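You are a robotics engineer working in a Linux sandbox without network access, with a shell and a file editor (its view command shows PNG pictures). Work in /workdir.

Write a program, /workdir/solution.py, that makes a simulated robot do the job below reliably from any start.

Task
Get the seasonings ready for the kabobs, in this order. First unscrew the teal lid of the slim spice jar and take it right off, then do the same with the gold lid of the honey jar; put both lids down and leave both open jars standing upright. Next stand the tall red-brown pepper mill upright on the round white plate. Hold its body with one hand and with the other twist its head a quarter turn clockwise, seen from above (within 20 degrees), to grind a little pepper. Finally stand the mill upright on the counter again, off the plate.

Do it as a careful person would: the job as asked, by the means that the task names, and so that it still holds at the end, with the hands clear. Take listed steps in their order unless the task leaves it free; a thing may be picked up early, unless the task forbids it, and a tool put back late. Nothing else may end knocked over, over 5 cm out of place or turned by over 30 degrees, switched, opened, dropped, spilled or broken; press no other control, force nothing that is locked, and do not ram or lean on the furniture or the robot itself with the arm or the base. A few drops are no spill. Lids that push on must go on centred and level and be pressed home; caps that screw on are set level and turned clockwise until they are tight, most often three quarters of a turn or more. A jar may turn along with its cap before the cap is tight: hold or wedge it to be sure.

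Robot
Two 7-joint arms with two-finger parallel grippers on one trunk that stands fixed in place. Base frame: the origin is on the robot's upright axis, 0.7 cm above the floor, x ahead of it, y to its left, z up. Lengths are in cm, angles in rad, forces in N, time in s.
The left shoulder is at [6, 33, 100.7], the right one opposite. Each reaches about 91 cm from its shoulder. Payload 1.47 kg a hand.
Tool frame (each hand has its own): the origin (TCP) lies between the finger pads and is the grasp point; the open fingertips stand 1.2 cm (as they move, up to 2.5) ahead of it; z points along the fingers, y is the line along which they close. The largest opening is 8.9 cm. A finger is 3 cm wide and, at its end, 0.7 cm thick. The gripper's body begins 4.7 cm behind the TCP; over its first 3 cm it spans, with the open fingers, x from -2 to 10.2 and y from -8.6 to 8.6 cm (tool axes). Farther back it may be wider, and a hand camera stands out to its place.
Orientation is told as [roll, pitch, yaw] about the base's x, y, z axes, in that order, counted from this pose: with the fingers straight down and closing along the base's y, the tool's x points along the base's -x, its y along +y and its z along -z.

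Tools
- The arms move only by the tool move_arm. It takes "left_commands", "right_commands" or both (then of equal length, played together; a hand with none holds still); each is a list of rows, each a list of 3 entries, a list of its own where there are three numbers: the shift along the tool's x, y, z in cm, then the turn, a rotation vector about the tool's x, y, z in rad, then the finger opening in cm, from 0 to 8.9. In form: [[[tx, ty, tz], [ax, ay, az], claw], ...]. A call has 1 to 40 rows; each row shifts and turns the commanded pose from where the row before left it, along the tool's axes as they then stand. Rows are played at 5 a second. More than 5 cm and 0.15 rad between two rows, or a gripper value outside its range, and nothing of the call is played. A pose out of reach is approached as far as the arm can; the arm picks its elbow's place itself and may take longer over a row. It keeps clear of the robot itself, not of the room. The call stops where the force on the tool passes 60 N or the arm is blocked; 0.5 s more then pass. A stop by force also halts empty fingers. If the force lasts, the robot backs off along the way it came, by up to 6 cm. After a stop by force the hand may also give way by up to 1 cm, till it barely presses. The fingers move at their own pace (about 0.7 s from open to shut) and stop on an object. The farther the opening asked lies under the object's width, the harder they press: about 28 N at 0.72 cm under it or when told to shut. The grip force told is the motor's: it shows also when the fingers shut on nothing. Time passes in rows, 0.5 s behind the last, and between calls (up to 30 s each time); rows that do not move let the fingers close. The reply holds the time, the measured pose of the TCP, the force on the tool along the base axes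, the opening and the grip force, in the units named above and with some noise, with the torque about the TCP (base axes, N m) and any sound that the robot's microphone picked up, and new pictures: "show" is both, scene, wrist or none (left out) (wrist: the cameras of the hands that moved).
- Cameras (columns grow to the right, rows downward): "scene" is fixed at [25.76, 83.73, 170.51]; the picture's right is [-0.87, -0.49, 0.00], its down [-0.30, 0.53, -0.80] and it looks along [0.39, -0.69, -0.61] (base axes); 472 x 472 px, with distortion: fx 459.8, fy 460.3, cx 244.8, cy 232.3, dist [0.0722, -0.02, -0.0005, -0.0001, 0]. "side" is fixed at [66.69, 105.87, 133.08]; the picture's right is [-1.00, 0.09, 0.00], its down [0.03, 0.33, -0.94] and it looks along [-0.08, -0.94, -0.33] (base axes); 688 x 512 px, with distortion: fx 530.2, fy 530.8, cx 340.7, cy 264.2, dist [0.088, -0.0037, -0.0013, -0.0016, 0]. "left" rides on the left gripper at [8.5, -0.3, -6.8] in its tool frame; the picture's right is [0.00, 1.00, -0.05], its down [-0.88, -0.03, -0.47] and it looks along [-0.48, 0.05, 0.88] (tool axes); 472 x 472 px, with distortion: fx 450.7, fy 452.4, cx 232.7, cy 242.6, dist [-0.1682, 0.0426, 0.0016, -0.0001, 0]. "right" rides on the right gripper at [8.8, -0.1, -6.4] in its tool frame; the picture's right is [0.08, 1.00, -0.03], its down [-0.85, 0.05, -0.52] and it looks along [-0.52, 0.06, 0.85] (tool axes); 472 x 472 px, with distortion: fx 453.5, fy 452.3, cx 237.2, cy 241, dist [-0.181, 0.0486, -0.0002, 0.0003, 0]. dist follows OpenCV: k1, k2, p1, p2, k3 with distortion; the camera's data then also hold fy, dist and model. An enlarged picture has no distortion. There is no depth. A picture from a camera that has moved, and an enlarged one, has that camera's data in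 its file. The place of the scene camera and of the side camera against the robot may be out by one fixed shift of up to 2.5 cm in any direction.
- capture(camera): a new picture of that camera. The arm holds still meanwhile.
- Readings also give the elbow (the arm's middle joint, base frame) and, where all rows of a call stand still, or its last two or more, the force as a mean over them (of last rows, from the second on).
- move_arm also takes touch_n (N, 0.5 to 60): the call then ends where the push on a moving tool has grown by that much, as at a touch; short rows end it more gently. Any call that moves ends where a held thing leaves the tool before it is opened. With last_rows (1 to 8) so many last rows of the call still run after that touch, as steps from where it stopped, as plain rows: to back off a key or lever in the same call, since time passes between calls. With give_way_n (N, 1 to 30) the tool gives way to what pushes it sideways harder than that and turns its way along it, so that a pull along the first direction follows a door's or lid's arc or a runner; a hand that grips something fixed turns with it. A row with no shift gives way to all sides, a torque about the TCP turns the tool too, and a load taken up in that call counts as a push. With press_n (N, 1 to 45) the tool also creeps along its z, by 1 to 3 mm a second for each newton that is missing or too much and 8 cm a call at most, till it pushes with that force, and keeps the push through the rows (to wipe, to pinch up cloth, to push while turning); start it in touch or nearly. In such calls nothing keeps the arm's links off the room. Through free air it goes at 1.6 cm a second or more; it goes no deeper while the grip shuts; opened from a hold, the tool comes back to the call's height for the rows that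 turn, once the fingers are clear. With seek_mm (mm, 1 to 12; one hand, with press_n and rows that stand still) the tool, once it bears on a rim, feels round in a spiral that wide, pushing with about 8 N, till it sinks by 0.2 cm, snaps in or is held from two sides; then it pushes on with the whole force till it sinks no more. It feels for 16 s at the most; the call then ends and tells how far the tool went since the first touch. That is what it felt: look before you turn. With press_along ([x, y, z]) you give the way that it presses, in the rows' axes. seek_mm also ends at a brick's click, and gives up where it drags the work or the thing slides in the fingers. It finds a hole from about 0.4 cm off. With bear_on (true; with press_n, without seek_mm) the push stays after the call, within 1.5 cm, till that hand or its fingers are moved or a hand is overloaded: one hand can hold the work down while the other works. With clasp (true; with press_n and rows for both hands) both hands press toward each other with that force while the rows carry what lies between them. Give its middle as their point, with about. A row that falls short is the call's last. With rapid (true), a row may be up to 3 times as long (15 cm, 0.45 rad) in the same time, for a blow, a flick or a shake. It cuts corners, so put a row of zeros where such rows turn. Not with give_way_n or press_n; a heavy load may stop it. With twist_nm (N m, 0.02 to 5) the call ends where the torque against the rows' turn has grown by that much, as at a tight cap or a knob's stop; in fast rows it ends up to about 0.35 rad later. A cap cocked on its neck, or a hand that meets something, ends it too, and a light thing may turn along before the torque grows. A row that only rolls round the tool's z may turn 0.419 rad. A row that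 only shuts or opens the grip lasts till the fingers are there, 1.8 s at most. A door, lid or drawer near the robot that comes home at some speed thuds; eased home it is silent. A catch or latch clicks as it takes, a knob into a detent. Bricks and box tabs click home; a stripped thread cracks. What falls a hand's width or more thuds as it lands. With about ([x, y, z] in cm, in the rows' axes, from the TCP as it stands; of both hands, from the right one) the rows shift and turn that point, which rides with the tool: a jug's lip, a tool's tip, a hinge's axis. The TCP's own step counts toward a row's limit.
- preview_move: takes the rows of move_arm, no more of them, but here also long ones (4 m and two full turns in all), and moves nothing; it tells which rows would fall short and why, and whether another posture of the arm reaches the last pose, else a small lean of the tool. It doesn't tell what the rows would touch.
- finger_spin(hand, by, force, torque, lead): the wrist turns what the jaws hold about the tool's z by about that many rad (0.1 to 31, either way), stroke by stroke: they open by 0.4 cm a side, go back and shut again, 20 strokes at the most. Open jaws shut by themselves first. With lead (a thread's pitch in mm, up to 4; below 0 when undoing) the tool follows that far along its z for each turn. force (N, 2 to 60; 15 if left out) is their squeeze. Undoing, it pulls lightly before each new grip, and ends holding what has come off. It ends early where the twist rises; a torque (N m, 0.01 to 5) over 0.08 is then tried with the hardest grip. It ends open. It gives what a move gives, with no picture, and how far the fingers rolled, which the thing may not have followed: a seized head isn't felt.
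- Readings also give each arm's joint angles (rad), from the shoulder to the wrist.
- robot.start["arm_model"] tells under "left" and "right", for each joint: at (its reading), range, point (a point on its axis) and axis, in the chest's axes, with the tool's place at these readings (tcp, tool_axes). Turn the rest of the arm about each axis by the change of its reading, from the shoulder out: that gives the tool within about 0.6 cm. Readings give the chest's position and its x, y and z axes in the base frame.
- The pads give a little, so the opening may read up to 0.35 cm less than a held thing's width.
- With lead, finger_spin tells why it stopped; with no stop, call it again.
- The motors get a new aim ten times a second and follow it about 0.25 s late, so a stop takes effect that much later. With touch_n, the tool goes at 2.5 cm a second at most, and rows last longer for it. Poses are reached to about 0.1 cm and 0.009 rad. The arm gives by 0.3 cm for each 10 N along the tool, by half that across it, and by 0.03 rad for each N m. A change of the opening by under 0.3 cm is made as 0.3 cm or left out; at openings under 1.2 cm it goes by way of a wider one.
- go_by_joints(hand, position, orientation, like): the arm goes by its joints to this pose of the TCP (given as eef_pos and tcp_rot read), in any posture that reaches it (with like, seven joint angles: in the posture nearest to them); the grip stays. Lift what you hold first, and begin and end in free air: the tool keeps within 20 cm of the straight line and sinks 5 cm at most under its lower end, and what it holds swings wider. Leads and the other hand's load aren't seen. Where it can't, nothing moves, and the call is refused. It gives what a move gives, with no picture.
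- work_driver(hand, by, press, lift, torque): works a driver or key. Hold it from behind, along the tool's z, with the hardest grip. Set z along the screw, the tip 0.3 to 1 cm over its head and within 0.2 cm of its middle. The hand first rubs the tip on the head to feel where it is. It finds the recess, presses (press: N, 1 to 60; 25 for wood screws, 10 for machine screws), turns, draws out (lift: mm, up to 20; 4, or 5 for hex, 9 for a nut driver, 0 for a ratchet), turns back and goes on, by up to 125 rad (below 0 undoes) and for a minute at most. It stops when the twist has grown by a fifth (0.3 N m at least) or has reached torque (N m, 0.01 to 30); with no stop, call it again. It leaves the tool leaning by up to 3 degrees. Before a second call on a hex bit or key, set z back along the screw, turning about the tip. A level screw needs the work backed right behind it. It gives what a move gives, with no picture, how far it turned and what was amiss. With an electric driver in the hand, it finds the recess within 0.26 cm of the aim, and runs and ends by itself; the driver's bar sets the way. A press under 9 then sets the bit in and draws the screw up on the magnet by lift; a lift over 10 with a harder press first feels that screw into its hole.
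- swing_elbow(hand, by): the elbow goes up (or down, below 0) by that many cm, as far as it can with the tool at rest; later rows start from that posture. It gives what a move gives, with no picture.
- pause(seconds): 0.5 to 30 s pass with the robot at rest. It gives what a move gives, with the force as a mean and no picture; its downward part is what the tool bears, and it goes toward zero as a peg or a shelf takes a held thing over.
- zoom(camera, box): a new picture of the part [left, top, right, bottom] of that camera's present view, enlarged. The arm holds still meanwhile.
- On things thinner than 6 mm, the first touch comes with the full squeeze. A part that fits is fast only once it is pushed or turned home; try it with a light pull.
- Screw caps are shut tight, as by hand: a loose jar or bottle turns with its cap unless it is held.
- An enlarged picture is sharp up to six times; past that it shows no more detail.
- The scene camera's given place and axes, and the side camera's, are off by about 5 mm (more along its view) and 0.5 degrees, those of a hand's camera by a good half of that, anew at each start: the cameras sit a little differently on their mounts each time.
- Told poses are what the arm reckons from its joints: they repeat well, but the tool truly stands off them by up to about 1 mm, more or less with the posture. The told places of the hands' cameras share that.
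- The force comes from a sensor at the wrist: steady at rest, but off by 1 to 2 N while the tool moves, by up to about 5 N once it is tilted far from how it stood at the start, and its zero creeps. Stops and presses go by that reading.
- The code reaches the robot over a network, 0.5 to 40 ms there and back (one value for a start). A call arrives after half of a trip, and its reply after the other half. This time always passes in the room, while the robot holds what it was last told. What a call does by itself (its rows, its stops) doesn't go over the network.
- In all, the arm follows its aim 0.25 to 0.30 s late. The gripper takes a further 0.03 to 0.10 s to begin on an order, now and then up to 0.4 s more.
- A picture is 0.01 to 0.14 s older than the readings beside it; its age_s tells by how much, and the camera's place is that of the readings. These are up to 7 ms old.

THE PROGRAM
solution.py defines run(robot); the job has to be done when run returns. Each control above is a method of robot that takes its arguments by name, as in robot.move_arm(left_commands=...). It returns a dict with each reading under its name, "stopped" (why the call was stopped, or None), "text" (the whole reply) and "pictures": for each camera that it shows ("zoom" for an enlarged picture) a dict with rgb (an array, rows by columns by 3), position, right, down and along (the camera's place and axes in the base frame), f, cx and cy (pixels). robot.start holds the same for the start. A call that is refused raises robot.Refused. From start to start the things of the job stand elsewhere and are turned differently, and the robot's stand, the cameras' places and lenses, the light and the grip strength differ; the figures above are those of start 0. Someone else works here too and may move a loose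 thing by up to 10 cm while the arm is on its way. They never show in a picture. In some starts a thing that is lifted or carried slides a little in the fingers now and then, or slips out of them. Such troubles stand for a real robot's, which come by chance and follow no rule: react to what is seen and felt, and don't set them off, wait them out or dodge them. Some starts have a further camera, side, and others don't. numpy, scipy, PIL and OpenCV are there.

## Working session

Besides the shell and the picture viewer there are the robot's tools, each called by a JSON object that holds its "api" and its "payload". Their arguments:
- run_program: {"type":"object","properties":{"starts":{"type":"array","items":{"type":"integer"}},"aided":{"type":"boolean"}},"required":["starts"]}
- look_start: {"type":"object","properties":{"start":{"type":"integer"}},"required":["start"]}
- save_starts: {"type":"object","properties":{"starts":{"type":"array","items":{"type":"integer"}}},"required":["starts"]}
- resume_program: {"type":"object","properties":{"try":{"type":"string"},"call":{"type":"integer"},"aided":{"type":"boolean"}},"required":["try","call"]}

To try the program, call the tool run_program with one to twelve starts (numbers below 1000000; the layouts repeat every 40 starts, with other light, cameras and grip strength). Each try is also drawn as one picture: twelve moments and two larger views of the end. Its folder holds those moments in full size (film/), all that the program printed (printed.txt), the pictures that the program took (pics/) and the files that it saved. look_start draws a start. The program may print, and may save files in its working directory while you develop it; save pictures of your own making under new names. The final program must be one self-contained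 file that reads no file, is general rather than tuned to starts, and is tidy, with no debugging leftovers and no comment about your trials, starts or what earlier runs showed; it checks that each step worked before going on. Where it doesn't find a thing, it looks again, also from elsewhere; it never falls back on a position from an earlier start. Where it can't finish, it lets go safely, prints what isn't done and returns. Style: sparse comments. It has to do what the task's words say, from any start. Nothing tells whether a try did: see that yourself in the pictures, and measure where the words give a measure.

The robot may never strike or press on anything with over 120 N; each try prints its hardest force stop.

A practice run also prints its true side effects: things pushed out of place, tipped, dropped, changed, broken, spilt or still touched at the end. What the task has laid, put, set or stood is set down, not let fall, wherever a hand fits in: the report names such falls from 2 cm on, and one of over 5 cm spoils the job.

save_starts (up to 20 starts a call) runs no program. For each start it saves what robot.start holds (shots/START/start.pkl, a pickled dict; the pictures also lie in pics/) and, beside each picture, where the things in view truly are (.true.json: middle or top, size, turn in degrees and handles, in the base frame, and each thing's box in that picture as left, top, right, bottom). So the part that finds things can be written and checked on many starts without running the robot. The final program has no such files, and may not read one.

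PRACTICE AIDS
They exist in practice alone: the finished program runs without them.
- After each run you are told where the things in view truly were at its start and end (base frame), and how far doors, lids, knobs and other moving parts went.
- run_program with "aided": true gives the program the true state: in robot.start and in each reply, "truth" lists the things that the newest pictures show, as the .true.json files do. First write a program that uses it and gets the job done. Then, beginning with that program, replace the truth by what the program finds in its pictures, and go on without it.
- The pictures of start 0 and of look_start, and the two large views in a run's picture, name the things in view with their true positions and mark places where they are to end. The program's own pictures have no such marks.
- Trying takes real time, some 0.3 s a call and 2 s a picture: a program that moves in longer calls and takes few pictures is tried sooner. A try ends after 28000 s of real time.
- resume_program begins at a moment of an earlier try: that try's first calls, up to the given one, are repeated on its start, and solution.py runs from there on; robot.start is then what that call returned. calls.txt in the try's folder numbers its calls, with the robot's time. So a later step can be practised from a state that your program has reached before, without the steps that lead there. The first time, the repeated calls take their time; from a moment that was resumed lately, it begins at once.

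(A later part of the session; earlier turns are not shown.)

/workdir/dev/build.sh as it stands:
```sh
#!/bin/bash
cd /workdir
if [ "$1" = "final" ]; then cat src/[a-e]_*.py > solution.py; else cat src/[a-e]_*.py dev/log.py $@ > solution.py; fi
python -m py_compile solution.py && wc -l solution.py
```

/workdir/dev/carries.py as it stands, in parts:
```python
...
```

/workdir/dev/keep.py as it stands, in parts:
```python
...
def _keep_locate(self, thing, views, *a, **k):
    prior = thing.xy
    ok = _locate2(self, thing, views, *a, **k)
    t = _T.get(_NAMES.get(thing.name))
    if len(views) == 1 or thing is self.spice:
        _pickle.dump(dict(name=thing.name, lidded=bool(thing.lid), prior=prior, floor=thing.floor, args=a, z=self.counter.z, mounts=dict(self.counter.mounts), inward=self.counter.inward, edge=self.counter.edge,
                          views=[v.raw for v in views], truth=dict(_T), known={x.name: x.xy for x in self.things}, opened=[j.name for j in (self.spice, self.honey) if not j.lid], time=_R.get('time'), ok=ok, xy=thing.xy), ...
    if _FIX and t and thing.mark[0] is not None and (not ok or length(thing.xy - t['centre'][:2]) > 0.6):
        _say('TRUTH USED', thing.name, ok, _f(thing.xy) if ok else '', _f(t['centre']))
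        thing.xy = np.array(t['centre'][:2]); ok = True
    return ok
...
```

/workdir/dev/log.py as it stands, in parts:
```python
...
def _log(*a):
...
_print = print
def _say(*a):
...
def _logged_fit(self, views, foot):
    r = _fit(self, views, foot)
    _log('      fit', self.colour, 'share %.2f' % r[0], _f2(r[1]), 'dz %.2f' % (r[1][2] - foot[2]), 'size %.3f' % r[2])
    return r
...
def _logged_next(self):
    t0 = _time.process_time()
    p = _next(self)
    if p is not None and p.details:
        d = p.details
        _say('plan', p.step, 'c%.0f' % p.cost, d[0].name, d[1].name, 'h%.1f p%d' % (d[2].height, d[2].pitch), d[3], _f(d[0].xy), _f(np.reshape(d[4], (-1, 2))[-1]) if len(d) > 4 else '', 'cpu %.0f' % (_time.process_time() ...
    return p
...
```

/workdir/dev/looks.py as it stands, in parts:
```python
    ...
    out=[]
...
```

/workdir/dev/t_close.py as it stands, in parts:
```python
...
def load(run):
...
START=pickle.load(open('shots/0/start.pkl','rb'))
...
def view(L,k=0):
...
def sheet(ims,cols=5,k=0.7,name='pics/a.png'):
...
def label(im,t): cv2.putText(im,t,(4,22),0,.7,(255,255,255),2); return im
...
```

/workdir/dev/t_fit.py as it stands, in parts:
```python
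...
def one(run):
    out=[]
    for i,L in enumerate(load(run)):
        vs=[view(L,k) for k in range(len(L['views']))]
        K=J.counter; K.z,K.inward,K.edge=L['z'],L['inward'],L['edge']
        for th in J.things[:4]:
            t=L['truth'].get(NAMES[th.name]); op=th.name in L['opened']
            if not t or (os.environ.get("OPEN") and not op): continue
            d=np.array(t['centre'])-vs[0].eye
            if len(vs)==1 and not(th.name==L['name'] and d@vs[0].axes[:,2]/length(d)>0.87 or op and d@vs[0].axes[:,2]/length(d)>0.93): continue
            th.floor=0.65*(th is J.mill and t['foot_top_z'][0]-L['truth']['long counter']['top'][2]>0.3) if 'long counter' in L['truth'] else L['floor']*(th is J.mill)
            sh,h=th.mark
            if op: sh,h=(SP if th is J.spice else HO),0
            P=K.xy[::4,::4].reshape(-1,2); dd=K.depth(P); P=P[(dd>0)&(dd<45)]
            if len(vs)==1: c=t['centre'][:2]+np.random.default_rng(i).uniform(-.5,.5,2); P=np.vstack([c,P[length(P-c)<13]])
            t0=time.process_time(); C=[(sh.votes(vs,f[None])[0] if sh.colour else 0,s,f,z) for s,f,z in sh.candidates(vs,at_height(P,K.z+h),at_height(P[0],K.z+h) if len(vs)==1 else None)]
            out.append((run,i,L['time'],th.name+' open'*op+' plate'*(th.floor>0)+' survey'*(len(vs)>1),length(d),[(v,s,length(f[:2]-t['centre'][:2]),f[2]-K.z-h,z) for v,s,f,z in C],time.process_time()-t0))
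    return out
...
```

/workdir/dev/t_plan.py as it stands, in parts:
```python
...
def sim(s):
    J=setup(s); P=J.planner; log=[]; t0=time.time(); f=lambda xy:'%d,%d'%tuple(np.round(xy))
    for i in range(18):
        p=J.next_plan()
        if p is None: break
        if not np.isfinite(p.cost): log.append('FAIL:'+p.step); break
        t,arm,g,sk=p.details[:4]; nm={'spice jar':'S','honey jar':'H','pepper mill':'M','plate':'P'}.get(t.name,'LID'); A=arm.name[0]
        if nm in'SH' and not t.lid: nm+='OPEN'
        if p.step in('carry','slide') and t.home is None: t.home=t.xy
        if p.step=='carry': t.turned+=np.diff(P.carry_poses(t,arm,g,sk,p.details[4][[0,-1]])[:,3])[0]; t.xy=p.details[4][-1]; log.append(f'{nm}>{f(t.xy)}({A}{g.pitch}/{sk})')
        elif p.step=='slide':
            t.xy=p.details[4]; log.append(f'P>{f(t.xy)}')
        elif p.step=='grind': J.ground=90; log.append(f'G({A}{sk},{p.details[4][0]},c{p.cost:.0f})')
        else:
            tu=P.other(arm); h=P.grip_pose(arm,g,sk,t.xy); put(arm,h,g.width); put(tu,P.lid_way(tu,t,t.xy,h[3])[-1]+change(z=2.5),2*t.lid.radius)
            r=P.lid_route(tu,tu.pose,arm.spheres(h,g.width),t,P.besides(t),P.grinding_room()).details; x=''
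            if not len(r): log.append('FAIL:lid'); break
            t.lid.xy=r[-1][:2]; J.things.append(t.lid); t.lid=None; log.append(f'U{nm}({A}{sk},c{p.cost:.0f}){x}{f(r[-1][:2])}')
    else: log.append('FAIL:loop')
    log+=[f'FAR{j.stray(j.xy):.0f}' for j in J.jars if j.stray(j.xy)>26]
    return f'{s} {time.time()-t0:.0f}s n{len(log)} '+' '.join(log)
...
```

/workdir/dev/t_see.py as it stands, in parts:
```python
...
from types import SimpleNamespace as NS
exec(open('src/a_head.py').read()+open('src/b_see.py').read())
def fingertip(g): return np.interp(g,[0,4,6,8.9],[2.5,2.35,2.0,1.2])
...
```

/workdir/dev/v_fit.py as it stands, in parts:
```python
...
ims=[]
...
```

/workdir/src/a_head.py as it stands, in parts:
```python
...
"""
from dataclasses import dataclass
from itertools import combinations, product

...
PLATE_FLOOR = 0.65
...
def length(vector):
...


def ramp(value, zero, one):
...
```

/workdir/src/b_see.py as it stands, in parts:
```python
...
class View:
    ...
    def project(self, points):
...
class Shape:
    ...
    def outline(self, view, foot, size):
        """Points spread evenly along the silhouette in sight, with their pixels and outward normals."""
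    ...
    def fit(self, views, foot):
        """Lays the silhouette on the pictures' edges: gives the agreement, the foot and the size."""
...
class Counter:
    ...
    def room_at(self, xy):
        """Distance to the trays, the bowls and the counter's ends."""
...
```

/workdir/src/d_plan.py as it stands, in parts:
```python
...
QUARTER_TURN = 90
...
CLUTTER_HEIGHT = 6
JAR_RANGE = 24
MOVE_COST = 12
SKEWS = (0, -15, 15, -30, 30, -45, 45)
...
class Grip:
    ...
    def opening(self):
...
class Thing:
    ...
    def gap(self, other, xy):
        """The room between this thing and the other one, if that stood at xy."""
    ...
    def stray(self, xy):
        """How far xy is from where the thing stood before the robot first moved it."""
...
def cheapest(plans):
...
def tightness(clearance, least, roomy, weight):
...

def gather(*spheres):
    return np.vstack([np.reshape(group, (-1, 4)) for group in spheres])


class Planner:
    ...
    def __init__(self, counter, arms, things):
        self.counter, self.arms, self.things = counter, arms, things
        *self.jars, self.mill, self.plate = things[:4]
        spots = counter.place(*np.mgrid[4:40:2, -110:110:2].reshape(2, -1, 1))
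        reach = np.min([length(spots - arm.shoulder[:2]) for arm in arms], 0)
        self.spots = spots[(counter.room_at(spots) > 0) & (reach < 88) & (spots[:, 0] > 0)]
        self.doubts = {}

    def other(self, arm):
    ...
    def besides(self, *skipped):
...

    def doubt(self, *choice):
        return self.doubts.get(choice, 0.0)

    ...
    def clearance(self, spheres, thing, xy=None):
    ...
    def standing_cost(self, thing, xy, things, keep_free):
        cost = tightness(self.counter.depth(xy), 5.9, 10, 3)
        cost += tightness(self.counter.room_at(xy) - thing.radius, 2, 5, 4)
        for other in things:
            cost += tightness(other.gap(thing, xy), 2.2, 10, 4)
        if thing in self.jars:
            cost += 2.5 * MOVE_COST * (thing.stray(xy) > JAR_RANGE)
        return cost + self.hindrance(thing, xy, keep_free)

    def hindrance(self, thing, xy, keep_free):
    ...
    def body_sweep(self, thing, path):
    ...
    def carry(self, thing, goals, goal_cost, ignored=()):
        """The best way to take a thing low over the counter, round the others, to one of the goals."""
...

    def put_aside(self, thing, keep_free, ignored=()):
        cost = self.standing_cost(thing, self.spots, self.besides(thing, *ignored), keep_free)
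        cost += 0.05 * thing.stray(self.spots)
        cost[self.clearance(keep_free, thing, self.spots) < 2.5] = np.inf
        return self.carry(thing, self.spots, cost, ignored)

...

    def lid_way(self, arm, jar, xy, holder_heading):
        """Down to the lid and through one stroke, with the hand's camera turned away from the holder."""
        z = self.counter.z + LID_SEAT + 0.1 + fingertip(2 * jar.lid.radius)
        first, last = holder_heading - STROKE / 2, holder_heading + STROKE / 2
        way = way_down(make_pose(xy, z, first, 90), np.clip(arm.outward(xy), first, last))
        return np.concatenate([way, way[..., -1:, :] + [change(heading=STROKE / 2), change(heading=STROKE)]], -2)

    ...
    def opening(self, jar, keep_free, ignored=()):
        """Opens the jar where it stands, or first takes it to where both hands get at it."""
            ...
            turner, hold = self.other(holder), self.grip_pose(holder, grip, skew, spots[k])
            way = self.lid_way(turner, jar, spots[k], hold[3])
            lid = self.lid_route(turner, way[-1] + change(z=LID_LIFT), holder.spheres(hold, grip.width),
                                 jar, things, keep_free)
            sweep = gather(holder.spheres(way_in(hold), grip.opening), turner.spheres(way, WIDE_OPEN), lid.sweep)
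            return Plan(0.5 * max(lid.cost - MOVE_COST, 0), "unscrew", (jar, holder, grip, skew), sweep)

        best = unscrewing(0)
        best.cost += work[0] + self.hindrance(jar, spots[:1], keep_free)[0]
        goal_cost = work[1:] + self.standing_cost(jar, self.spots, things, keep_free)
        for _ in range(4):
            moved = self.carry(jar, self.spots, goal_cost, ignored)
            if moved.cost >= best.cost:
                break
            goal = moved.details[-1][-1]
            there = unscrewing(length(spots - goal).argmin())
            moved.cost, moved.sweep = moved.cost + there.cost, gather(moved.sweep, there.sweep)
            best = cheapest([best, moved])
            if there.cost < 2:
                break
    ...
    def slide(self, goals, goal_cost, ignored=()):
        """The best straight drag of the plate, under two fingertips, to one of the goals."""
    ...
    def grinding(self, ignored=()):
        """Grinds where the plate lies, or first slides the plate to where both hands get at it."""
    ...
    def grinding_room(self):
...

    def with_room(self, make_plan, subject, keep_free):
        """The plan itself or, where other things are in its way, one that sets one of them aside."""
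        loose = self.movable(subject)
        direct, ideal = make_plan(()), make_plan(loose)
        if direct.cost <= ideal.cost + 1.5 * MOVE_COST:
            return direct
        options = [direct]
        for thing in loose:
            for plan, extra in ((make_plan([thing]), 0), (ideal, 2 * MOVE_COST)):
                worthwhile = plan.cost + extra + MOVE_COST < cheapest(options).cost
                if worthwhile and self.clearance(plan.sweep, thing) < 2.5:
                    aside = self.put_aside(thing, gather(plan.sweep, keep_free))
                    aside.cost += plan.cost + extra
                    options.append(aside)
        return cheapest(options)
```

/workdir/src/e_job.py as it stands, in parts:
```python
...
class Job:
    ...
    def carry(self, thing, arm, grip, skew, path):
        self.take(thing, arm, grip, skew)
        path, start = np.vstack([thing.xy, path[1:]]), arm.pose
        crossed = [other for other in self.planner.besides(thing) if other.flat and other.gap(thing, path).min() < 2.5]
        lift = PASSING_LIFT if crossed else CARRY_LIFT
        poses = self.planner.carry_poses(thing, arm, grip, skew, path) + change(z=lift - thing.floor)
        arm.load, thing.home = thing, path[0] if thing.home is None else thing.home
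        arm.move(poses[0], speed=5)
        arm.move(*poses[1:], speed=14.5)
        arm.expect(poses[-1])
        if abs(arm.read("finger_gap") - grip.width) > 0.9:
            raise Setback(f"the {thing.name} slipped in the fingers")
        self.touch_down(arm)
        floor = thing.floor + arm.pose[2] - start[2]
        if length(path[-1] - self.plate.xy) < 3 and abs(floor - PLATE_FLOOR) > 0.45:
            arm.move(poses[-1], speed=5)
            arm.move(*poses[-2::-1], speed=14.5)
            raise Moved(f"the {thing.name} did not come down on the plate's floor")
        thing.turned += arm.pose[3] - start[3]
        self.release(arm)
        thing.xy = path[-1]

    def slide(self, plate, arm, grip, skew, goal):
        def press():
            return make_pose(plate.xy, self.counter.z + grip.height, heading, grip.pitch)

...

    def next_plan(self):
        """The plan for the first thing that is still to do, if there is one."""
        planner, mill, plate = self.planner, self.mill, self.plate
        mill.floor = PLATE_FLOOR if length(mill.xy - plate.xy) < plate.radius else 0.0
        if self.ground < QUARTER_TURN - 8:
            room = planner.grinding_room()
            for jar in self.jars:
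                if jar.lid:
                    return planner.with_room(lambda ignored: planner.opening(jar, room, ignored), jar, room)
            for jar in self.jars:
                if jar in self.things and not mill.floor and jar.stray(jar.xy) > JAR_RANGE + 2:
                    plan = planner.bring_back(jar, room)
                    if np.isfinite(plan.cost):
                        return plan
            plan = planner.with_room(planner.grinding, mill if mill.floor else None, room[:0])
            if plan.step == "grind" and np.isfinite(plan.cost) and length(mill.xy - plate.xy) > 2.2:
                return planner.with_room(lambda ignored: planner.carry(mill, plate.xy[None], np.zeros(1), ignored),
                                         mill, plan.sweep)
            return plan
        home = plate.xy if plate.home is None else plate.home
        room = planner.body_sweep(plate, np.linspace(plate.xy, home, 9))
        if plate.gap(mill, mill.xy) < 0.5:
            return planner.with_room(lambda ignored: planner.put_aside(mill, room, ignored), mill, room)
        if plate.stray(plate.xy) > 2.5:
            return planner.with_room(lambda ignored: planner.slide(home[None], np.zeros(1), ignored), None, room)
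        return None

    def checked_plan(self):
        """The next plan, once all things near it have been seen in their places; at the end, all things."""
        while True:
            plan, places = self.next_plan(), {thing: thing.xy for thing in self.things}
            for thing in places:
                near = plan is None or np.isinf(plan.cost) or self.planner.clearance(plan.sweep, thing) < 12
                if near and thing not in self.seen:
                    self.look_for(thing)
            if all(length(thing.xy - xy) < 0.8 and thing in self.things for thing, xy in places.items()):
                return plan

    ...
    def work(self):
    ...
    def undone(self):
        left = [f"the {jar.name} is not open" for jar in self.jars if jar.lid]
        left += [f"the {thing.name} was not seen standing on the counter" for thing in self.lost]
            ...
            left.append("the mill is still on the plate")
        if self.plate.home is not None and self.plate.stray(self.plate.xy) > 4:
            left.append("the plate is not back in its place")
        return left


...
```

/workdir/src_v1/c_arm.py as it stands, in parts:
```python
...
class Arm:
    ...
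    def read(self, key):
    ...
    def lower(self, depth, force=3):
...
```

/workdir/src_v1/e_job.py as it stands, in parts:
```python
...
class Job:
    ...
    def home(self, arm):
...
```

```bash
cd /workdir && export OMP_NUM_THREADS=1 OPENBLAS_NUM_THREADS=1 && sed -i 's/th is J.spice/th is J.jars[0]/' dev/t_fit.py dev/v_fit.py && cat > /tmp/a.py <<'E'
exec(open('dev/t_close.py').read())
J=Job(NS(start=START)); ims=[]
R=pickle.load(open('/tmp/fits.pkl','rb'))
for r in [r for r in R if 'open' in r[3]][:24]:
    L=load(r[0])[r[1]]; v=view(L); th=J.jars['honey' in r[3]]; foot=np.r_[L['truth'][th.name]['centre'][:2],L['z']]; sh=th.shape
    s,f,z=sh.fit([v],foot)
    d=length(v.eye-foot-[0,0,5]); c=v.project(foot+[0,0,5]); k=240/(14*450/d); M=np.array([[k,0,100-k*c[0]],[0,k,120-k*c[1]]])
    im=cv2.warpAffine(v.img,M,(200,240),flags=cv2.INTER_CUBIC)
    for p in sh.outline(v,f,z)[1][::3]: cv2.circle(im,tuple(int(round(x)) for x in M@[*p,1]),1,(0,255,0),-1)
    ims.append(label(im,'%.2f'%s))
sheet(ims,8,1)
E
python /tmp/a.py
```

```text
(no output)
```

View /workdir/pics/a.png

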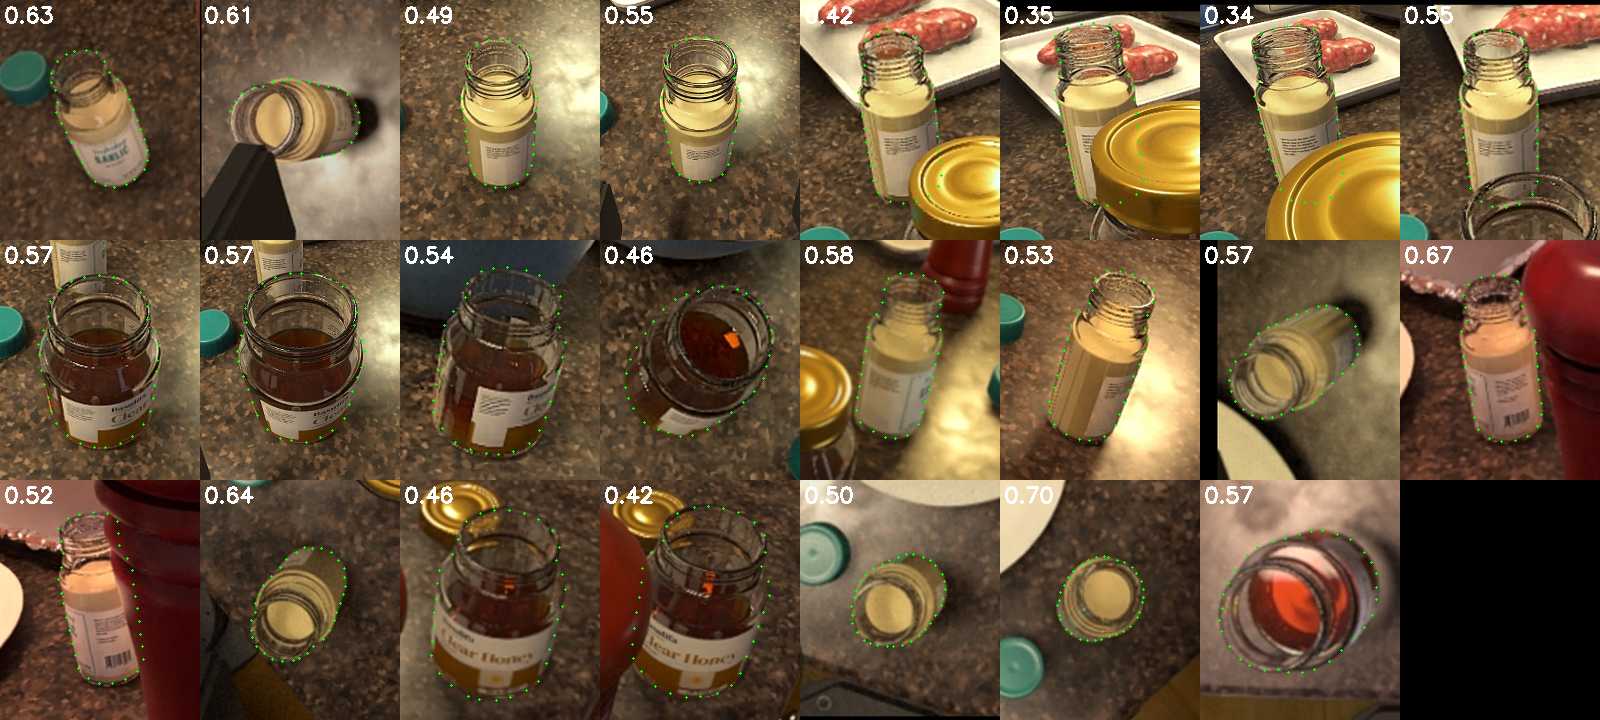

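```bash
cd /workdir && export OMP_NUM_THREADS=1 OPENBLAS_NUM_THREADS=1 && cat > dev/ed.py <<'E'
class Ed:
    def __init__(s,p): s.p='/workdir/'+p; s.t=open(s.p).read()
    def __enter__(s): return s
    def __exit__(s,e,*a):
        if not e: open(s.p,'w').write(s.t)
    def rep(s,a,b):
        assert a in s.t,a
        s.t=s.t.replace(a,b)
    def span(s,a,b,new):
        i=s.t.index(a); j=s.t.index(b,i+1) if b else len(s.t); s.t=s.t[:i]+new+s.t[j:]
E
PYTHONPATH=dev python - <<'E'
from ed import Ed
with Ed('src/a_head.py') as e:
    e.rep("from dataclasses","from contextlib import contextmanager\nfrom dataclasses")
with Ed('src/d_plan.py') as e:
    e.rep("JAR_RANGE = 24\n","IN_PLACE = 3.5\n")
    e.rep('''        if thing in self.jars:
            cost += 2.5 * MOVE_COST * (thing.stray(xy) > JAR_RANGE)
''','''        for other in self.displaced(thing):
            cost += 1.5 * MOVE_COST * ramp(other.stray(xy) - other.radius - thing.radius, 4, 1)
''')
    e.rep('''    def doubt(self''','''    def displaced(self, *skipped):
        """The things that have to go back to where they stood."""
        return [thing for thing in self.besides(*skipped)
                if thing in (self.plate, *self.jars) and thing.stray(thing.xy) > IN_PLACE]

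    def doubt(self''')
    e.span("    def put_aside","    def lid_way",'''    def home_spots(self, thing, things):
        goals = np.vstack([thing.home, self.spots[thing.stray(self.spots) < IN_PLACE - 0.8]])
        cost = 2 * thing.stray(goals) + tightness(self.counter.room_at(goals) - thing.radius, 0, 1.5, 3)
        for other in things:
            cost += tightness(other.gap(thing, goals), 0.6, 2, 3)
        return goals, cost

    def put_aside(self, thing, keep_free, ignored=()):
        things = self.besides(thing, *ignored)
        goals, cost = self.spots, self.standing_cost(thing, self.spots, things, keep_free)
        cost += MOVE_COST * (thing in self.jars) + 0.2 * (self.reach - 68).clip(0)
        if thing in self.displaced():
            homes, home_cost = self.home_spots(thing, things)
            goals, cost = np.vstack([goals, homes]), np.r_[cost, home_cost + self.hindrance(thing, homes, keep_free)]
            cost -= MOVE_COST
        cost[self.clearance(keep_free, thing, goals) < 2.5] = np.inf
        return self.carry(thing, goals, cost, ignored)

    def put_back(self, thing, ignored=()):
        if thing is self.plate:
            return self.slide(thing.home[None], np.zeros(1), ignored)
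        return self.carry(thing, *self.home_spots(thing, self.besides(thing, *ignored)), ignored)

''')
    e.rep('''        self.spots = spots[(counter.room_at(spots) > 0) & (reach < 88) & (spots[:, 0] > 0)]
''','''        usable = (counter.room_at(spots) > 0) & (reach < 88) & (spots[:, 0] > 0)
        self.spots, self.reach = spots[usable], reach[usable]
''')
    e.rep('''        goal_cost = work[1:] + self.standing_cost(jar, self.spots, things, keep_free)
''','''        goal_cost = work[1:] + self.standing_cost(jar, self.spots, things, keep_free)
        goal_cost += 0.5 * MOVE_COST * (jar.stray(self.spots) > IN_PLACE - 0.8)
''')
    e.rep('''        best.cost += work[0] + self.hindrance(jar, spots[:1], keep_free)[0]
''','''        best.cost += work[0] + self.hindrance(jar, spots[:1], keep_free)[0] * (jar.home is None)
''')
    e.rep('''def gather(''','''@contextmanager
def supposing(thing, xy):
    actual, thing.xy = thing.xy, xy
    yield
    thing.xy = actual


def gather(''')
    e.rep('''    def with_room(self''','''    def onto_plate(self, ignored=()):
        return self.carry(self.mill, self.plate.xy[None], np.zeros(1), ignored)

    def cost_ahead(self, keep_free):
        """What the next part of the job costs with nothing set aside."""
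        for jar in self.jars:
            if jar.lid:
                return self.opening(jar, keep_free).cost
        plan = self.grinding()
        with supposing(self.plate, plan.details[-1] if plan.step == "slide" else self.plate.xy):
            return plan.cost + self.onto_plate().cost

    def tidying(self, keep_free):
        """Puts an open jar back at once, if it is no more in the way there than where it stands."""
        for jar in self.displaced(self.plate):
            if not jar.lid and self.clearance(keep_free, jar, jar.home) > 2.5 and jar not in self.tidied:
                plan = self.put_back(jar)
                with supposing(jar, jar.home):
                    then = self.cost_ahead(keep_free) if np.isfinite(plan.cost) else np.inf
                if then < self.cost_ahead(keep_free) + MOVE_COST / 2:
                    return plan
        return None

    def with_room(self''')
    e.rep("        self.doubts = {}\n","        self.doubts, self.tidied = {}, set()\n")
with Ed('src/e_job.py') as e:
    e.span("    def next_plan","    def checked_plan",'''    def next_plan(self):
        """The plan for the first thing that is still to do, if there is one."""
        planner, mill, plate = self.planner, self.mill, self.plate
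        mill.floor = PLATE_FLOOR if length(mill.xy - plate.xy) < plate.radius else 0.0
        if self.ground < QUARTER_TURN - 8:
            room = planner.grinding_room()
            plan = None if mill.floor else planner.tidying(room)
            if plan:
                return plan
            for jar in self.jars:
                if jar.lid:
                    return planner.with_room(partial(planner.opening, jar, room), jar, room)
            plan = planner.with_room(planner.grinding, mill if mill.floor else None, room[:0])
            if plan.step == "grind" and np.isfinite(plan.cost) and length(mill.xy - plate.xy) > 2.2:
                return planner.with_room(planner.onto_plate, mill, plan.sweep)
            return plan
        room = planner.body_sweep(plate, np.linspace(plate.xy, plate.xy if plate.home is None else plate.home, 9))
        if plate.gap(mill, mill.xy) < 0.5:
            return planner.with_room(partial(planner.put_aside, mill, room), mill, room)
        plans = [planner.with_room(partial(planner.put_back, thing), thing, room) for thing in planner.displaced()]
        return cheapest(plans) if plans else None

''')
    e.rep('''        thing.xy = path[-1]

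''','''        thing.xy = path[-1]
        if not thing.lid:
            self.planner.tidied.add(thing)

''')
    e.rep('''        if self.plate.home is not None and self.plate.stray(self.plate.xy) > 4:
            left.append("the plate is not back in its place")
''','''        if self.planner:
            left += [f"the {thing.name} is not back in its place" for thing in self.planner.displaced()]
''')
with Ed('src/a_head.py') as e:
    e.rep("from itertools","from functools import partial\nfrom itertools")
with Ed('dev/t_plan.py') as e:
    e.rep("nm+='OPEN'","nm=nm.lower(); P.tidied.add(t)")
    e.rep("log.append(f'{nm}>{f(t.xy)}({A}{g.pitch}/{sk})')","log.append(f'{nm}>{\"home\" if t.stray(t.xy)<3.5 else f(t.xy)}{A}'+(f'(c{p.cost:.0f})' if p.cost>40 else ''))")
    e.rep("log.append(f'P>{f(t.xy)}')","log.append(f'P>{\"home\" if t.stray(t.xy)<3.5 else f(t.xy)}')")
    e.rep("f'G({A}{sk},{p.details[4][0]},c{p.cost:.0f})'","f'G{A}{p.cost:.0f}'")
    e.rep("f'U{nm}({A}{sk},c{p.cost:.0f}){x}{f(r[-1][:2])}'","f'U{nm}{A}{p.cost:.0f}'")
    e.rep(">26]",">3.5]"); e.rep("range(18)","range(22)")
E
time python dev/t_plan.py "range(40)" | cut -c1-230
```

```text
0 7s n11 S>62,6r USr0 H>62,-12r UHl0 h>homer P>62,28 M>62,28r Gr1 M>74,16l s>homer P>home
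1 6s n9 S>63,-7l USl5 UHr18 P>59,30 M>59,30r Gr1 M>56,60l P>home s>homel
2 10s n10 S>61,4l USr2 s>homel M>65,-41r UHl1 P>64,25 M>64,25r Gr1 M>74,47l P>home
3 9s n11 S>64,-11l USl0 UHr30 h>76,9l(c57) P>67,23 M>67,23r Gr1 M>81,54l P>home h>homel s>homel
4 10s n11 S>59,-12l USl0 s>homel H>59,-2r UHl2 P>62,28 M>62,28l Gr1 M>60,10l h>homer P>home
5 10s n10 S>66,20l USr11 M>66,-12r H>60,5r UHr2 h>homer M>59,36r Gr6 M>53,61l s>homer
6 12s n12 S>57,10r USr0 H>60,-4l M>63,-32r UHl1 P>57,32 M>57,32r Gr0 M>70,21r h>homer P>home s>homer
7 10s n12 S>61,-19l USl0 H>61,5l UHr5 h>homel P>60,29 M>60,29r Gr0 M>60,-5r P>home M>72,-12l s>homel
8 9s n11 S>61,4l USr2 s>homel H>61,-2l UHl5 h>homel P>64,26 M>64,26l Gr1 M>75,55l P>home
9 6s n7 S>59,-35r USl1 s>homer UHl1 M>70,-15r Gl1 M>81,1l
10 15s n11 S>59,7l USr0 H>56,-5l UHr3 P>57,33 M>57,33r Gr0 M>69,6r P>home s>homel h>homel
11 8s n9 S>61,8r USr1 s>homer UHl1 h>71,6l(c58) M>59,31l Gr0 M>63,52l h>homel
12 8s n11 S>61,-12l USl2 H>62,-2l UHl8 h>homel P>67,23 M>67,23r Gr1 M>69,45l P>home s>homel
13 6s n7 S>63,5r USr1 s>homer UHl7 M>61,26r Gr0 M>69,46l
14 9s n11 S>63,-19l USl0 s>homel H>63,-7l UHl1 h>homel P>63,27 M>63,27r Gr1 M>62,9l P>home
15 7s n9 S>62,5l USr1 s>homel UHl0 P>63,27 M>63,27r Gr1 M>60,3r P>home
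16 9s n11 S>62,8l USr3 s>homer H>60,4l UHr3 h>homel P>61,30 M>61,30l Gr1 M>60,0r P>home
17 7s n9 USr3 H>63,-9r UHl1 h>homer P>63,27 M>63,27l Gr1 M>61,57l P>home
18 8s n12 S>61,-20r USl0 H>60,4l UHr6 h>homel P>61,28 M>61,28r Gr1 M>63,-6r P>home M>71,-12l s>homer
19 8s n9 S>60,1r USr2 H>62,-31r UHl1 M>61,24r Gr1 M>61,45l s>homer h>homer
20 9s n11 S>63,-18r USl1 H>61,-4l UHl4 P>64,26 M>64,26r Gr1 M>67,60l h>homel P>home s>homer
21 8s n10 S>63,-13l USl2 s>homel H>homel UHr1 P>61,29 M>61,29l Gr1 M>72,6l P>home
22 7s n9 S>58,-36r USl1 s>homer UHl1 P>69,-16 M>69,-16r Gl1 M>84,0l P>home
23 13s n14 M>66,-39r(c43) S>63,-15l USl0 s>homel H>homel UHr2 P>63,27 LID>73,-23r(c58) h>71,1r(c63) M>63,27r Gr1 M>62,57l h>homer P>home
24 8s n9 S>59,-4r USl1 UHr2 P>58,32 M>58,32r(c41) Gr0 M>57,58l P>home s>homer
25 12s n12 S>61,-4l USl0 s>72,-17l(c47) H>61,-4l UHl4 P>65,26 M>65,26l(c41) Gr1 M>69,73l P>home h>homel s>homel
26 6s n9 S>62,6l USr1 s>homel UHl0 P>63,28 M>63,28r Gr1 M>60,4r P>home
27 4s n6 S>homel USr1 UHl4 M>65,31l Gr8 M>65,52l
28 7s n8 M>73,-47r(c42) S>67,-25r USl1 s>homer UHl0 M>66,30r Gr8 M>69,49l
29 7s n9 S>62,-7l USl2 UHr13 P>59,31 M>59,31r(c41) Gr1 M>57,59l P>home s>homel
30 8s n9 S>64,13l USr2 s>homel H>60,-3r UHl0 h>homer M>62,34r Gr9 M>71,53l
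31 9s n11 S>61,4l USr4 s>homel H>63,-10l UHl0 h>homel P>64,28 M>64,28r Gr1 M>65,54l P>home
32 6s n8 USr10 H>homer UHl2 P>64,26 M>64,26r Gr1 M>75,13l P>home
33 11s n11 S>59,9r USr1 H>60,-5r UHl9 P>58,31 M>58,31r(c41) Gr0 M>68,58l h>homer P>home s>homer
34 7s n9 USr10 H>67,-20r UHl1 h>homer P>59,31 M>59,31r Gr0 M>59,1r P>home
35 11s n11 USr31 UHr2 s>73,4l(c62) P>63,28 h>63,-26r(c57) M>63,28r Gr1 M>71,58l P>home h>homel s>homel
36 10s n11 S>60,3l USr0 H>62,-13l UHl1 P>58,31 M>58,31r Gr0 M>55,61l P>home s>homel h>homer
37 10s n11 M>66,-10r S>61,5l USr0 UHr36 P>59,33 M>59,33r Gr5 M>64,18r P>home M>68,38l s>homel
38 6s n6 S>homer USl6 UHl0 M>66,-17r(c51) Gl1 M>80,-1l
39 9s n11 S>63,7l USr1 s>homel H>64,-11l UHl0 P>62,29 M>62,29r Gr1 M>61,5r h>homer P>home
real	2m58.104s
user	5m47.610s
sys	0m0.630s
```

```bash
cd /workdir && PYTHONPATH=dev python - <<'E'
from ed import Ed
with Ed('src/d_plan.py') as e:
    e.rep('''        for jar in self.displaced(self.plate):
            if not jar.lid and self.clearance(keep_free, jar, jar.home) > 2.5 and jar not in self.tidied:
''','''        all_open = not any(jar.lid for jar in self.jars)
        for jar in self.displaced(self.plate, *self.tidied):
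            if all_open or not jar.lid and self.clearance(keep_free, jar, jar.home) > 2.5:
''')
with Ed('dev/log.py') as e:
    e.rep("        _say('plan'","        _log('## plan'")
    e.rep("    _log('      fit'","    if r[0] > 0.2: _log('      fit'")
    e.t+='''
def print(*a, **k):
    if 'file' in k: _print(*a, **k)
    else: _say(*a)
'''
with Ed('dev/keep.py') as e:
    e.rep("thing is self.spice","thing is self.jars[0]"); e.rep("(self.spice, self.honey)","self.jars")
E
cat > dev/sum.py <<'E'
import sys,re,glob,numpy as np
N={'spice jar':'S','honey jar':'H','pepper mill':'M','plate':'P','lid of the spice jar':'Ls','lid of the honey jar':'Lh','bowl':'B'}
for d in sorted(sum([glob.glob('/workdir/runs/'+a) for a in sys.argv[1:]],[])):
    out=[]
    for l in open(d+'/log.txt'):
        t=l.split()[0].split('.')[0]
        g=re.search(r'## plan (\w+) c(\w+) (.*) (left|right) h([\d.]+) p(\d+)',l)
        if g:
            x=f'{g[1][0]}{N[g[3]]}{g[4][0]}{g[6]}'
            if out and re.fullmatch(x+r'@\d+',out[-1]): out.pop()
            out.append(f'{x}@{t}')
        elif '##' in l: out.append(f'[{t} '+l.split('## ')[1].strip()[:70]+']')
        g=re.search(r'locate (.*) (True|False).*?(?:ERR \((\S+) (\S+)\))? z ',l)
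        if g and g[2]=='False': out.append(f'?{N[g[1]]}@{t}')
        elif g and g[3] and np.hypot(float(g[3]),float(g[4]))>0.6: out.append(f'err{N[g[1]]}{np.hypot(float(g[3]),float(g[4])):.1f}@{t}')
    print(d.split('/')[-1],' '.join(out))
E
dev/build.sh dev/keep.py
```

```text
1519 solution.py
```

{"api": "run_program", "payload": {"starts": [1,6,25,3], "aided": true}}

```text
start 1: the program ran to its end; ended at 518 s after 298 calls; force stops 0; side effects: none; picture: runs/013_start1/film.png
truly, at the start (base frame, cm): spice jar middle [59.5, 24.5, 96.5], turned -29.0 degrees; honey jar middle [56.5, 6.4, 96.3], turned -72.0 degrees; pepper mill middle [59.7, -21.6, 101.3], turned 94.0 degrees; side plate middle [57.7, 42.1, 92.4], turned -82.0 degrees; head of the pepper mill middle [59.7, -21.6, 112.6], turned to -0.0 degrees (shut 0.0, open 360.0); long counter top [86.8, 8.3, 91.5], turned 6.0 degrees; lid middle [59.5, 24.5, 100.9], turned -29.0 degrees; lid middle [56.5, 6.4, 100.7], turned -72.0 degrees
truly, at the end (base frame, cm): spice jar middle [59.5, 24.2, 96.5], turned -24.0 degrees; honey jar middle [56.6, 6.5, 96.3], turned -71.0 degrees; pepper mill middle [62.5, 68.8, 101.3], turned 177.0 degrees; side plate middle [58.1, 41.8, 92.4], turned -100.0 degrees; head of the pepper mill middle [62.5, 68.8, 112.6], turned to 90.1 degrees (shut 0.0, open 360.0); long counter top [86.8, 8.3, 91.5], turned 6.0 degrees
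truly, parts that move: head of the pepper mill turns from 0 (shut) to 360 (open) degrees: -0 at the start, -0 to 90.1 on the way, 90.1 at the end; kitchen scale tare button slides from 0 (shut) to 2 (open) mm: -0 at the start, -0 to -0 on the way, -0 at the end; baking drawer slides from 0 (shut) to 360 (open) mm: 0 at the start, 0 to 0 on the way, 0 at the end; cutlery drawer slides from 0 (shut) to 360 (open) mm: 0 at the start, 0 to 0 on the way, 0 at the end; pantry drawer slides from 0 (shut) to 360 (open) mm: 0 at the start, 0 to 0 on the way, 0 at the end; foil drawer slides from 0 (shut) to 360 (open) mm: 71.9 at the start, 71.9 to 71.9 on the way, 71.9 at the end
518 Done.

start 6: the program ran to its end; ended at 548 s after 293 calls; force stops 0; side effects: none; picture: runs/013_start6/film.png
truly, at the start (base frame, cm): spice jar middle [54.5, 25.6, 95.8], turned -70.0 degrees; honey jar middle [66.9, 3.3, 95.6], turned -126.0 degrees; pepper mill middle [57.9, -17.6, 100.7], turned -88.0 degrees; side plate middle [53.2, 56.1, 91.8], turned -43.0 degrees; head of the pepper mill middle [57.9, -17.6, 112.0], turned to -0.0 degrees (shut 0.0, open 360.0); long counter top [85.0, 2.2, 90.9], turned 6.0 degrees; lid middle [66.9, 3.3, 100.1], turned -126.0 degrees; lid middle [54.5, 25.6, 100.3], turned -70.0 degrees
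truly, at the end (base frame, cm): spice jar middle [54.7, 25.6, 95.8], turned -70.0 degrees; honey jar middle [66.7, 3.2, 95.6], turned -126.0 degrees; pepper mill middle [65.0, 69.1, 100.7], turned -14.0 degrees; side plate middle [53.4, 56.5, 91.8], turned -43.0 degrees; head of the pepper mill middle [65.0, 69.1, 112.0], turned to 90.2 degrees (shut 0.0, open 360.0); long counter top [85.0, 2.2, 90.9], turned 6.0 degrees
truly, parts that move: head of the pepper mill turns from 0 (shut) to 360 (open) degrees: -0 at the start, -0 to 90.2 on the way, 90.2 at the end; kitchen scale tare button slides from 0 (shut) to 2 (open) mm: -0 at the start, -0 to -0 on the way, -0 at the end; baking drawer slides from 0 (shut) to 360 (open) mm: 0 at the start, 0 to 0 on the way, 0 at the end; cutlery drawer slides from 0 (shut) to 360 (open) mm: 31 at the start, 31 to 31 on the way, 31 at the end; pantry drawer slides from 0 (shut) to 360 (open) mm: 0 at the start, 0 to 0 on the way, 0 at the end; foil drawer slides from 0 (shut) to 360 (open) mm: 66 at the start, 66 to 66 on the way, 66 at the end
548 Done.

start 25: the program ran to its end; ended at 612 s after 340 calls; force stops 0; side effects: none; picture: runs/013_start25/film.png
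truly, at the start (base frame, cm): spice jar middle [72.0, 36.9, 96.5], turned 9.0 degrees; honey jar middle [74.3, 25.7, 96.3], turned -30.0 degrees; pepper mill middle [57.5, -19.1, 101.3], turned 153.0 degrees; side plate middle [68.9, 55.8, 92.4], turned 65.0 degrees; head of the pepper mill middle [57.5, -19.1, 112.6], turned to -0.0 degrees (shut 0.0, open 360.0); long counter top [89.6, 14.3, 91.5], turned -4.0 degrees
truly, at the end (base frame, cm): spice jar middle [72.0, 36.9, 96.5], turned 9.0 degrees; honey jar middle [74.6, 25.6, 96.3], turned -22.0 degrees; pepper mill middle [70.8, -11.3, 101.3], turned 160.0 degrees; side plate middle [69.0, 55.0, 92.4], turned 65.0 degrees; head of the pepper mill middle [70.8, -11.3, 112.6], turned to 89.9 degrees (shut 0.0, open 360.0); long counter top [89.6, 14.3, 91.5], turned -4.0 degrees
truly, parts that move: head of the pepper mill turns from 0 (shut) to 360 (open) degrees: -0 at the start, -0.1 to 89.9 on the way, 89.9 at the end; kitchen scale tare button slides from 0 (shut) to 2 (open) mm: -0 at the start, -0 to -0 on the way, -0 at the end; baking drawer slides from 0 (shut) to 360 (open) mm: 0 at the start, 0 to 0 on the way, 0 at the end; cutlery drawer slides from 0 (shut) to 360 (open) mm: 0 at the start, 0 to 0 on the way, 0 at the end; pantry drawer slides from 0 (shut) to 360 (open) mm: 0 at the start, 0 to 0 on the way, 0 at the end
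612 Done.

start 3: the program ran to its end; ended at 513 s after 279 calls; force stops 0; side effects: none; picture: runs/013_start3/film.png
truly, at the start (base frame, cm): spice jar middle [79.7, 20.8, 95.9], turned -31.0 degrees; honey jar middle [60.9, 12.6, 95.7], turned 145.0 degrees; pepper mill middle [74.6, -29.2, 100.7], turned -104.0 degrees; side plate middle [64.8, 49.4, 91.8], turned 76.0 degrees; head of the pepper mill middle [74.6, -29.2, 112.0], turned to -0.0 degrees (shut 0.0, open 360.0); long counter top [89.8, -5.0, 90.9], turned -4.0 degrees; lid middle [60.9, 12.6, 100.2], turned 145.0 degrees
truly, at the end (base frame, cm): spice jar middle [79.9, 20.8, 95.9], turned -24.0 degrees; honey jar middle [60.9, 12.5, 95.7], turned 145.0 degrees; pepper mill middle [78.7, 59.1, 100.7], turned -37.0 degrees; side plate middle [65.0, 49.4, 91.8], turned 75.0 degrees; head of the pepper mill middle [78.7, 59.1, 112.0], turned to 88.5 degrees (shut 0.0, open 360.0); long counter top [89.8, -5.0, 90.9], turned -4.0 degrees
truly, parts that move: head of the pepper mill turns from 0 (shut) to 360 (open) degrees: -0 at the start, -0 to 88.5 on the way, 88.5 at the end; kitchen scale tare button slides from 0 (shut) to 2 (open) mm: -0 at the start, -0 to -0 on the way, -0 at the end; cutlery drawer slides from 0 (shut) to 360 (open) mm: 0 at the start, 0 to 0 on the way, 0 at the end; baking drawer slides from 0 (shut) to 360 (open) mm: 0 at the start, 0 to 0 on the way, 0 at the end; foil drawer slides from 0 (shut) to 360 (open) mm: 40.1 at the start, 40.1 to 40.1 on the way, 40.1 at the end
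513 Done.
```

```bash
cd /workdir && rm -rf src_v2 && cp -r src src_v2 && python dev/sum.py '013_*' && python dev/carries.py '013_*' | grep mill | cut -c1-200
```

```text
013_start1 cSl68@42 uSl12@87 cHr25@157 uHr12@183 cHr25@255 sPl60@277 cMl25@301 gMr14@335 cMl14@374 sPl60@407 cMl14@436 sPl60@458 cSl50@476 [518 Done.]
013_start25 cSl25@43 uSl12@88 cSl25@162 cHl25@188 uHl12@217 sPl60@296 cSl50@329 cMl25@367 gMr14@400 cMl25@442 cSl50@498 sPl60@520 cHl25@543 cSl50@572 [612 Done.]
013_start3 cSl50@45 uSl12@91 uHr12@173 cHl25@253 cSl25@281 sPl60@317 cMr14@343 gMr14@377 cMl14@423 sPl60@453 cHl25@477 [513 Done.]
013_start6 cSr25@43 uSl12@86 cMr14@168 cHr68@197 uHl12@225 sPl60@310 cMr25@342 gMr14@380 cMl14@412 cHr68@444 sPl60@474 cSr25@500 [547 Done.]
start1 pepper mill left h16.3 p25 | +0.0/4.32/+0.0 +4.3/4.32/-3.2 +4.4/4.32/-3.3 +0.6/4.32/-0.3T +0.7/7.36/+0.1 +13.4/7.36/-0.1 +19.9/8.88/+0.1
start1 pepper mill left h11.5 p14 | +0.0/4.03/+0.0 +3.6/4.03/-3.2 +3.5/4.03/-3.2 -0.6/3.96/-0.1T -0.6/7.00/+0.0 +22.6/7.00/-0.1 +23.9/8.88/-0.1
start1 pepper mill left h11.5 p14 | +0.0/3.99/+0.0 +4.2/3.99/-2.7 +4.3/3.99/-3.0 +0.0/3.99/-1.9T -0.0/6.96/+0.1 +23.2/6.96/-0.2 +24.8/8.84/+0.1
start25 pepper mill left h16.3 p25 | +0.0/4.32/+0.0 +4.2/4.32/-2.4 +4.2/4.32/-1.8 +1.1/4.32/+0.4T +1.1/7.36/+0.4 +13.4/7.36/+0.4 +19.6/8.83/+0.6
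start25 pepper mill left h16.3 p25 | +0.0/4.28/+0.0 +3.5/4.28/-3.0 +3.6/4.32/-3.4 -0.0/4.32/-1.0T -0.0/7.29/-0.5 +12.7/7.29/-1.3 +18.9/8.88/-0.6
start3 pepper mill right h11.5 p14 | +0.0/3.92/+0.0 +4.3/3.92/-2.8 +4.5/3.92/-2.6 +0.5/3.92/-1.0T +0.6/6.89/+0.0 +23.1/6.89/+0.2 +24.3/8.88/+0.2
start3 pepper mill left h11.5 p14 | +0.0/4.03/+0.0 +3.7/4.03/-2.5 +3.7/4.03/-2.4 -0.6/4.03/-1.1T -0.5/6.97/-0.1 +22.5/6.97/-0.1 +24.0/8.88/+0.3
start6 pepper mill right h11.5 p14 | +0.0/4.04/+0.0 +1.5/4.04/-3.4 +1.4/4.04/-3.2 +0.1/4.04/-0.7T +0.1/7.08/-0.1 +23.3/7.08/-0.5 +25.0/8.88/-0.8
start6 pepper mill right h16.3 p25 | +0.0/4.37/+0.0 +4.2/4.37/-2.9 +4.2/4.37/-2.7 +0.6/4.37/+0.0T +0.6/7.36/+0.1 +13.3/7.36/+0.0 +19.9/8.88/+0.0
start6 pepper mill left h11.5 p14 | +0.0/4.04/+0.0 +3.7/4.04/-2.7 +3.6/4.04/-2.3 -0.6/4.04/+0.2T -0.5/7.08/+0.5 +22.5/7.08/+0.3 +24.0/8.88/+1.3
```

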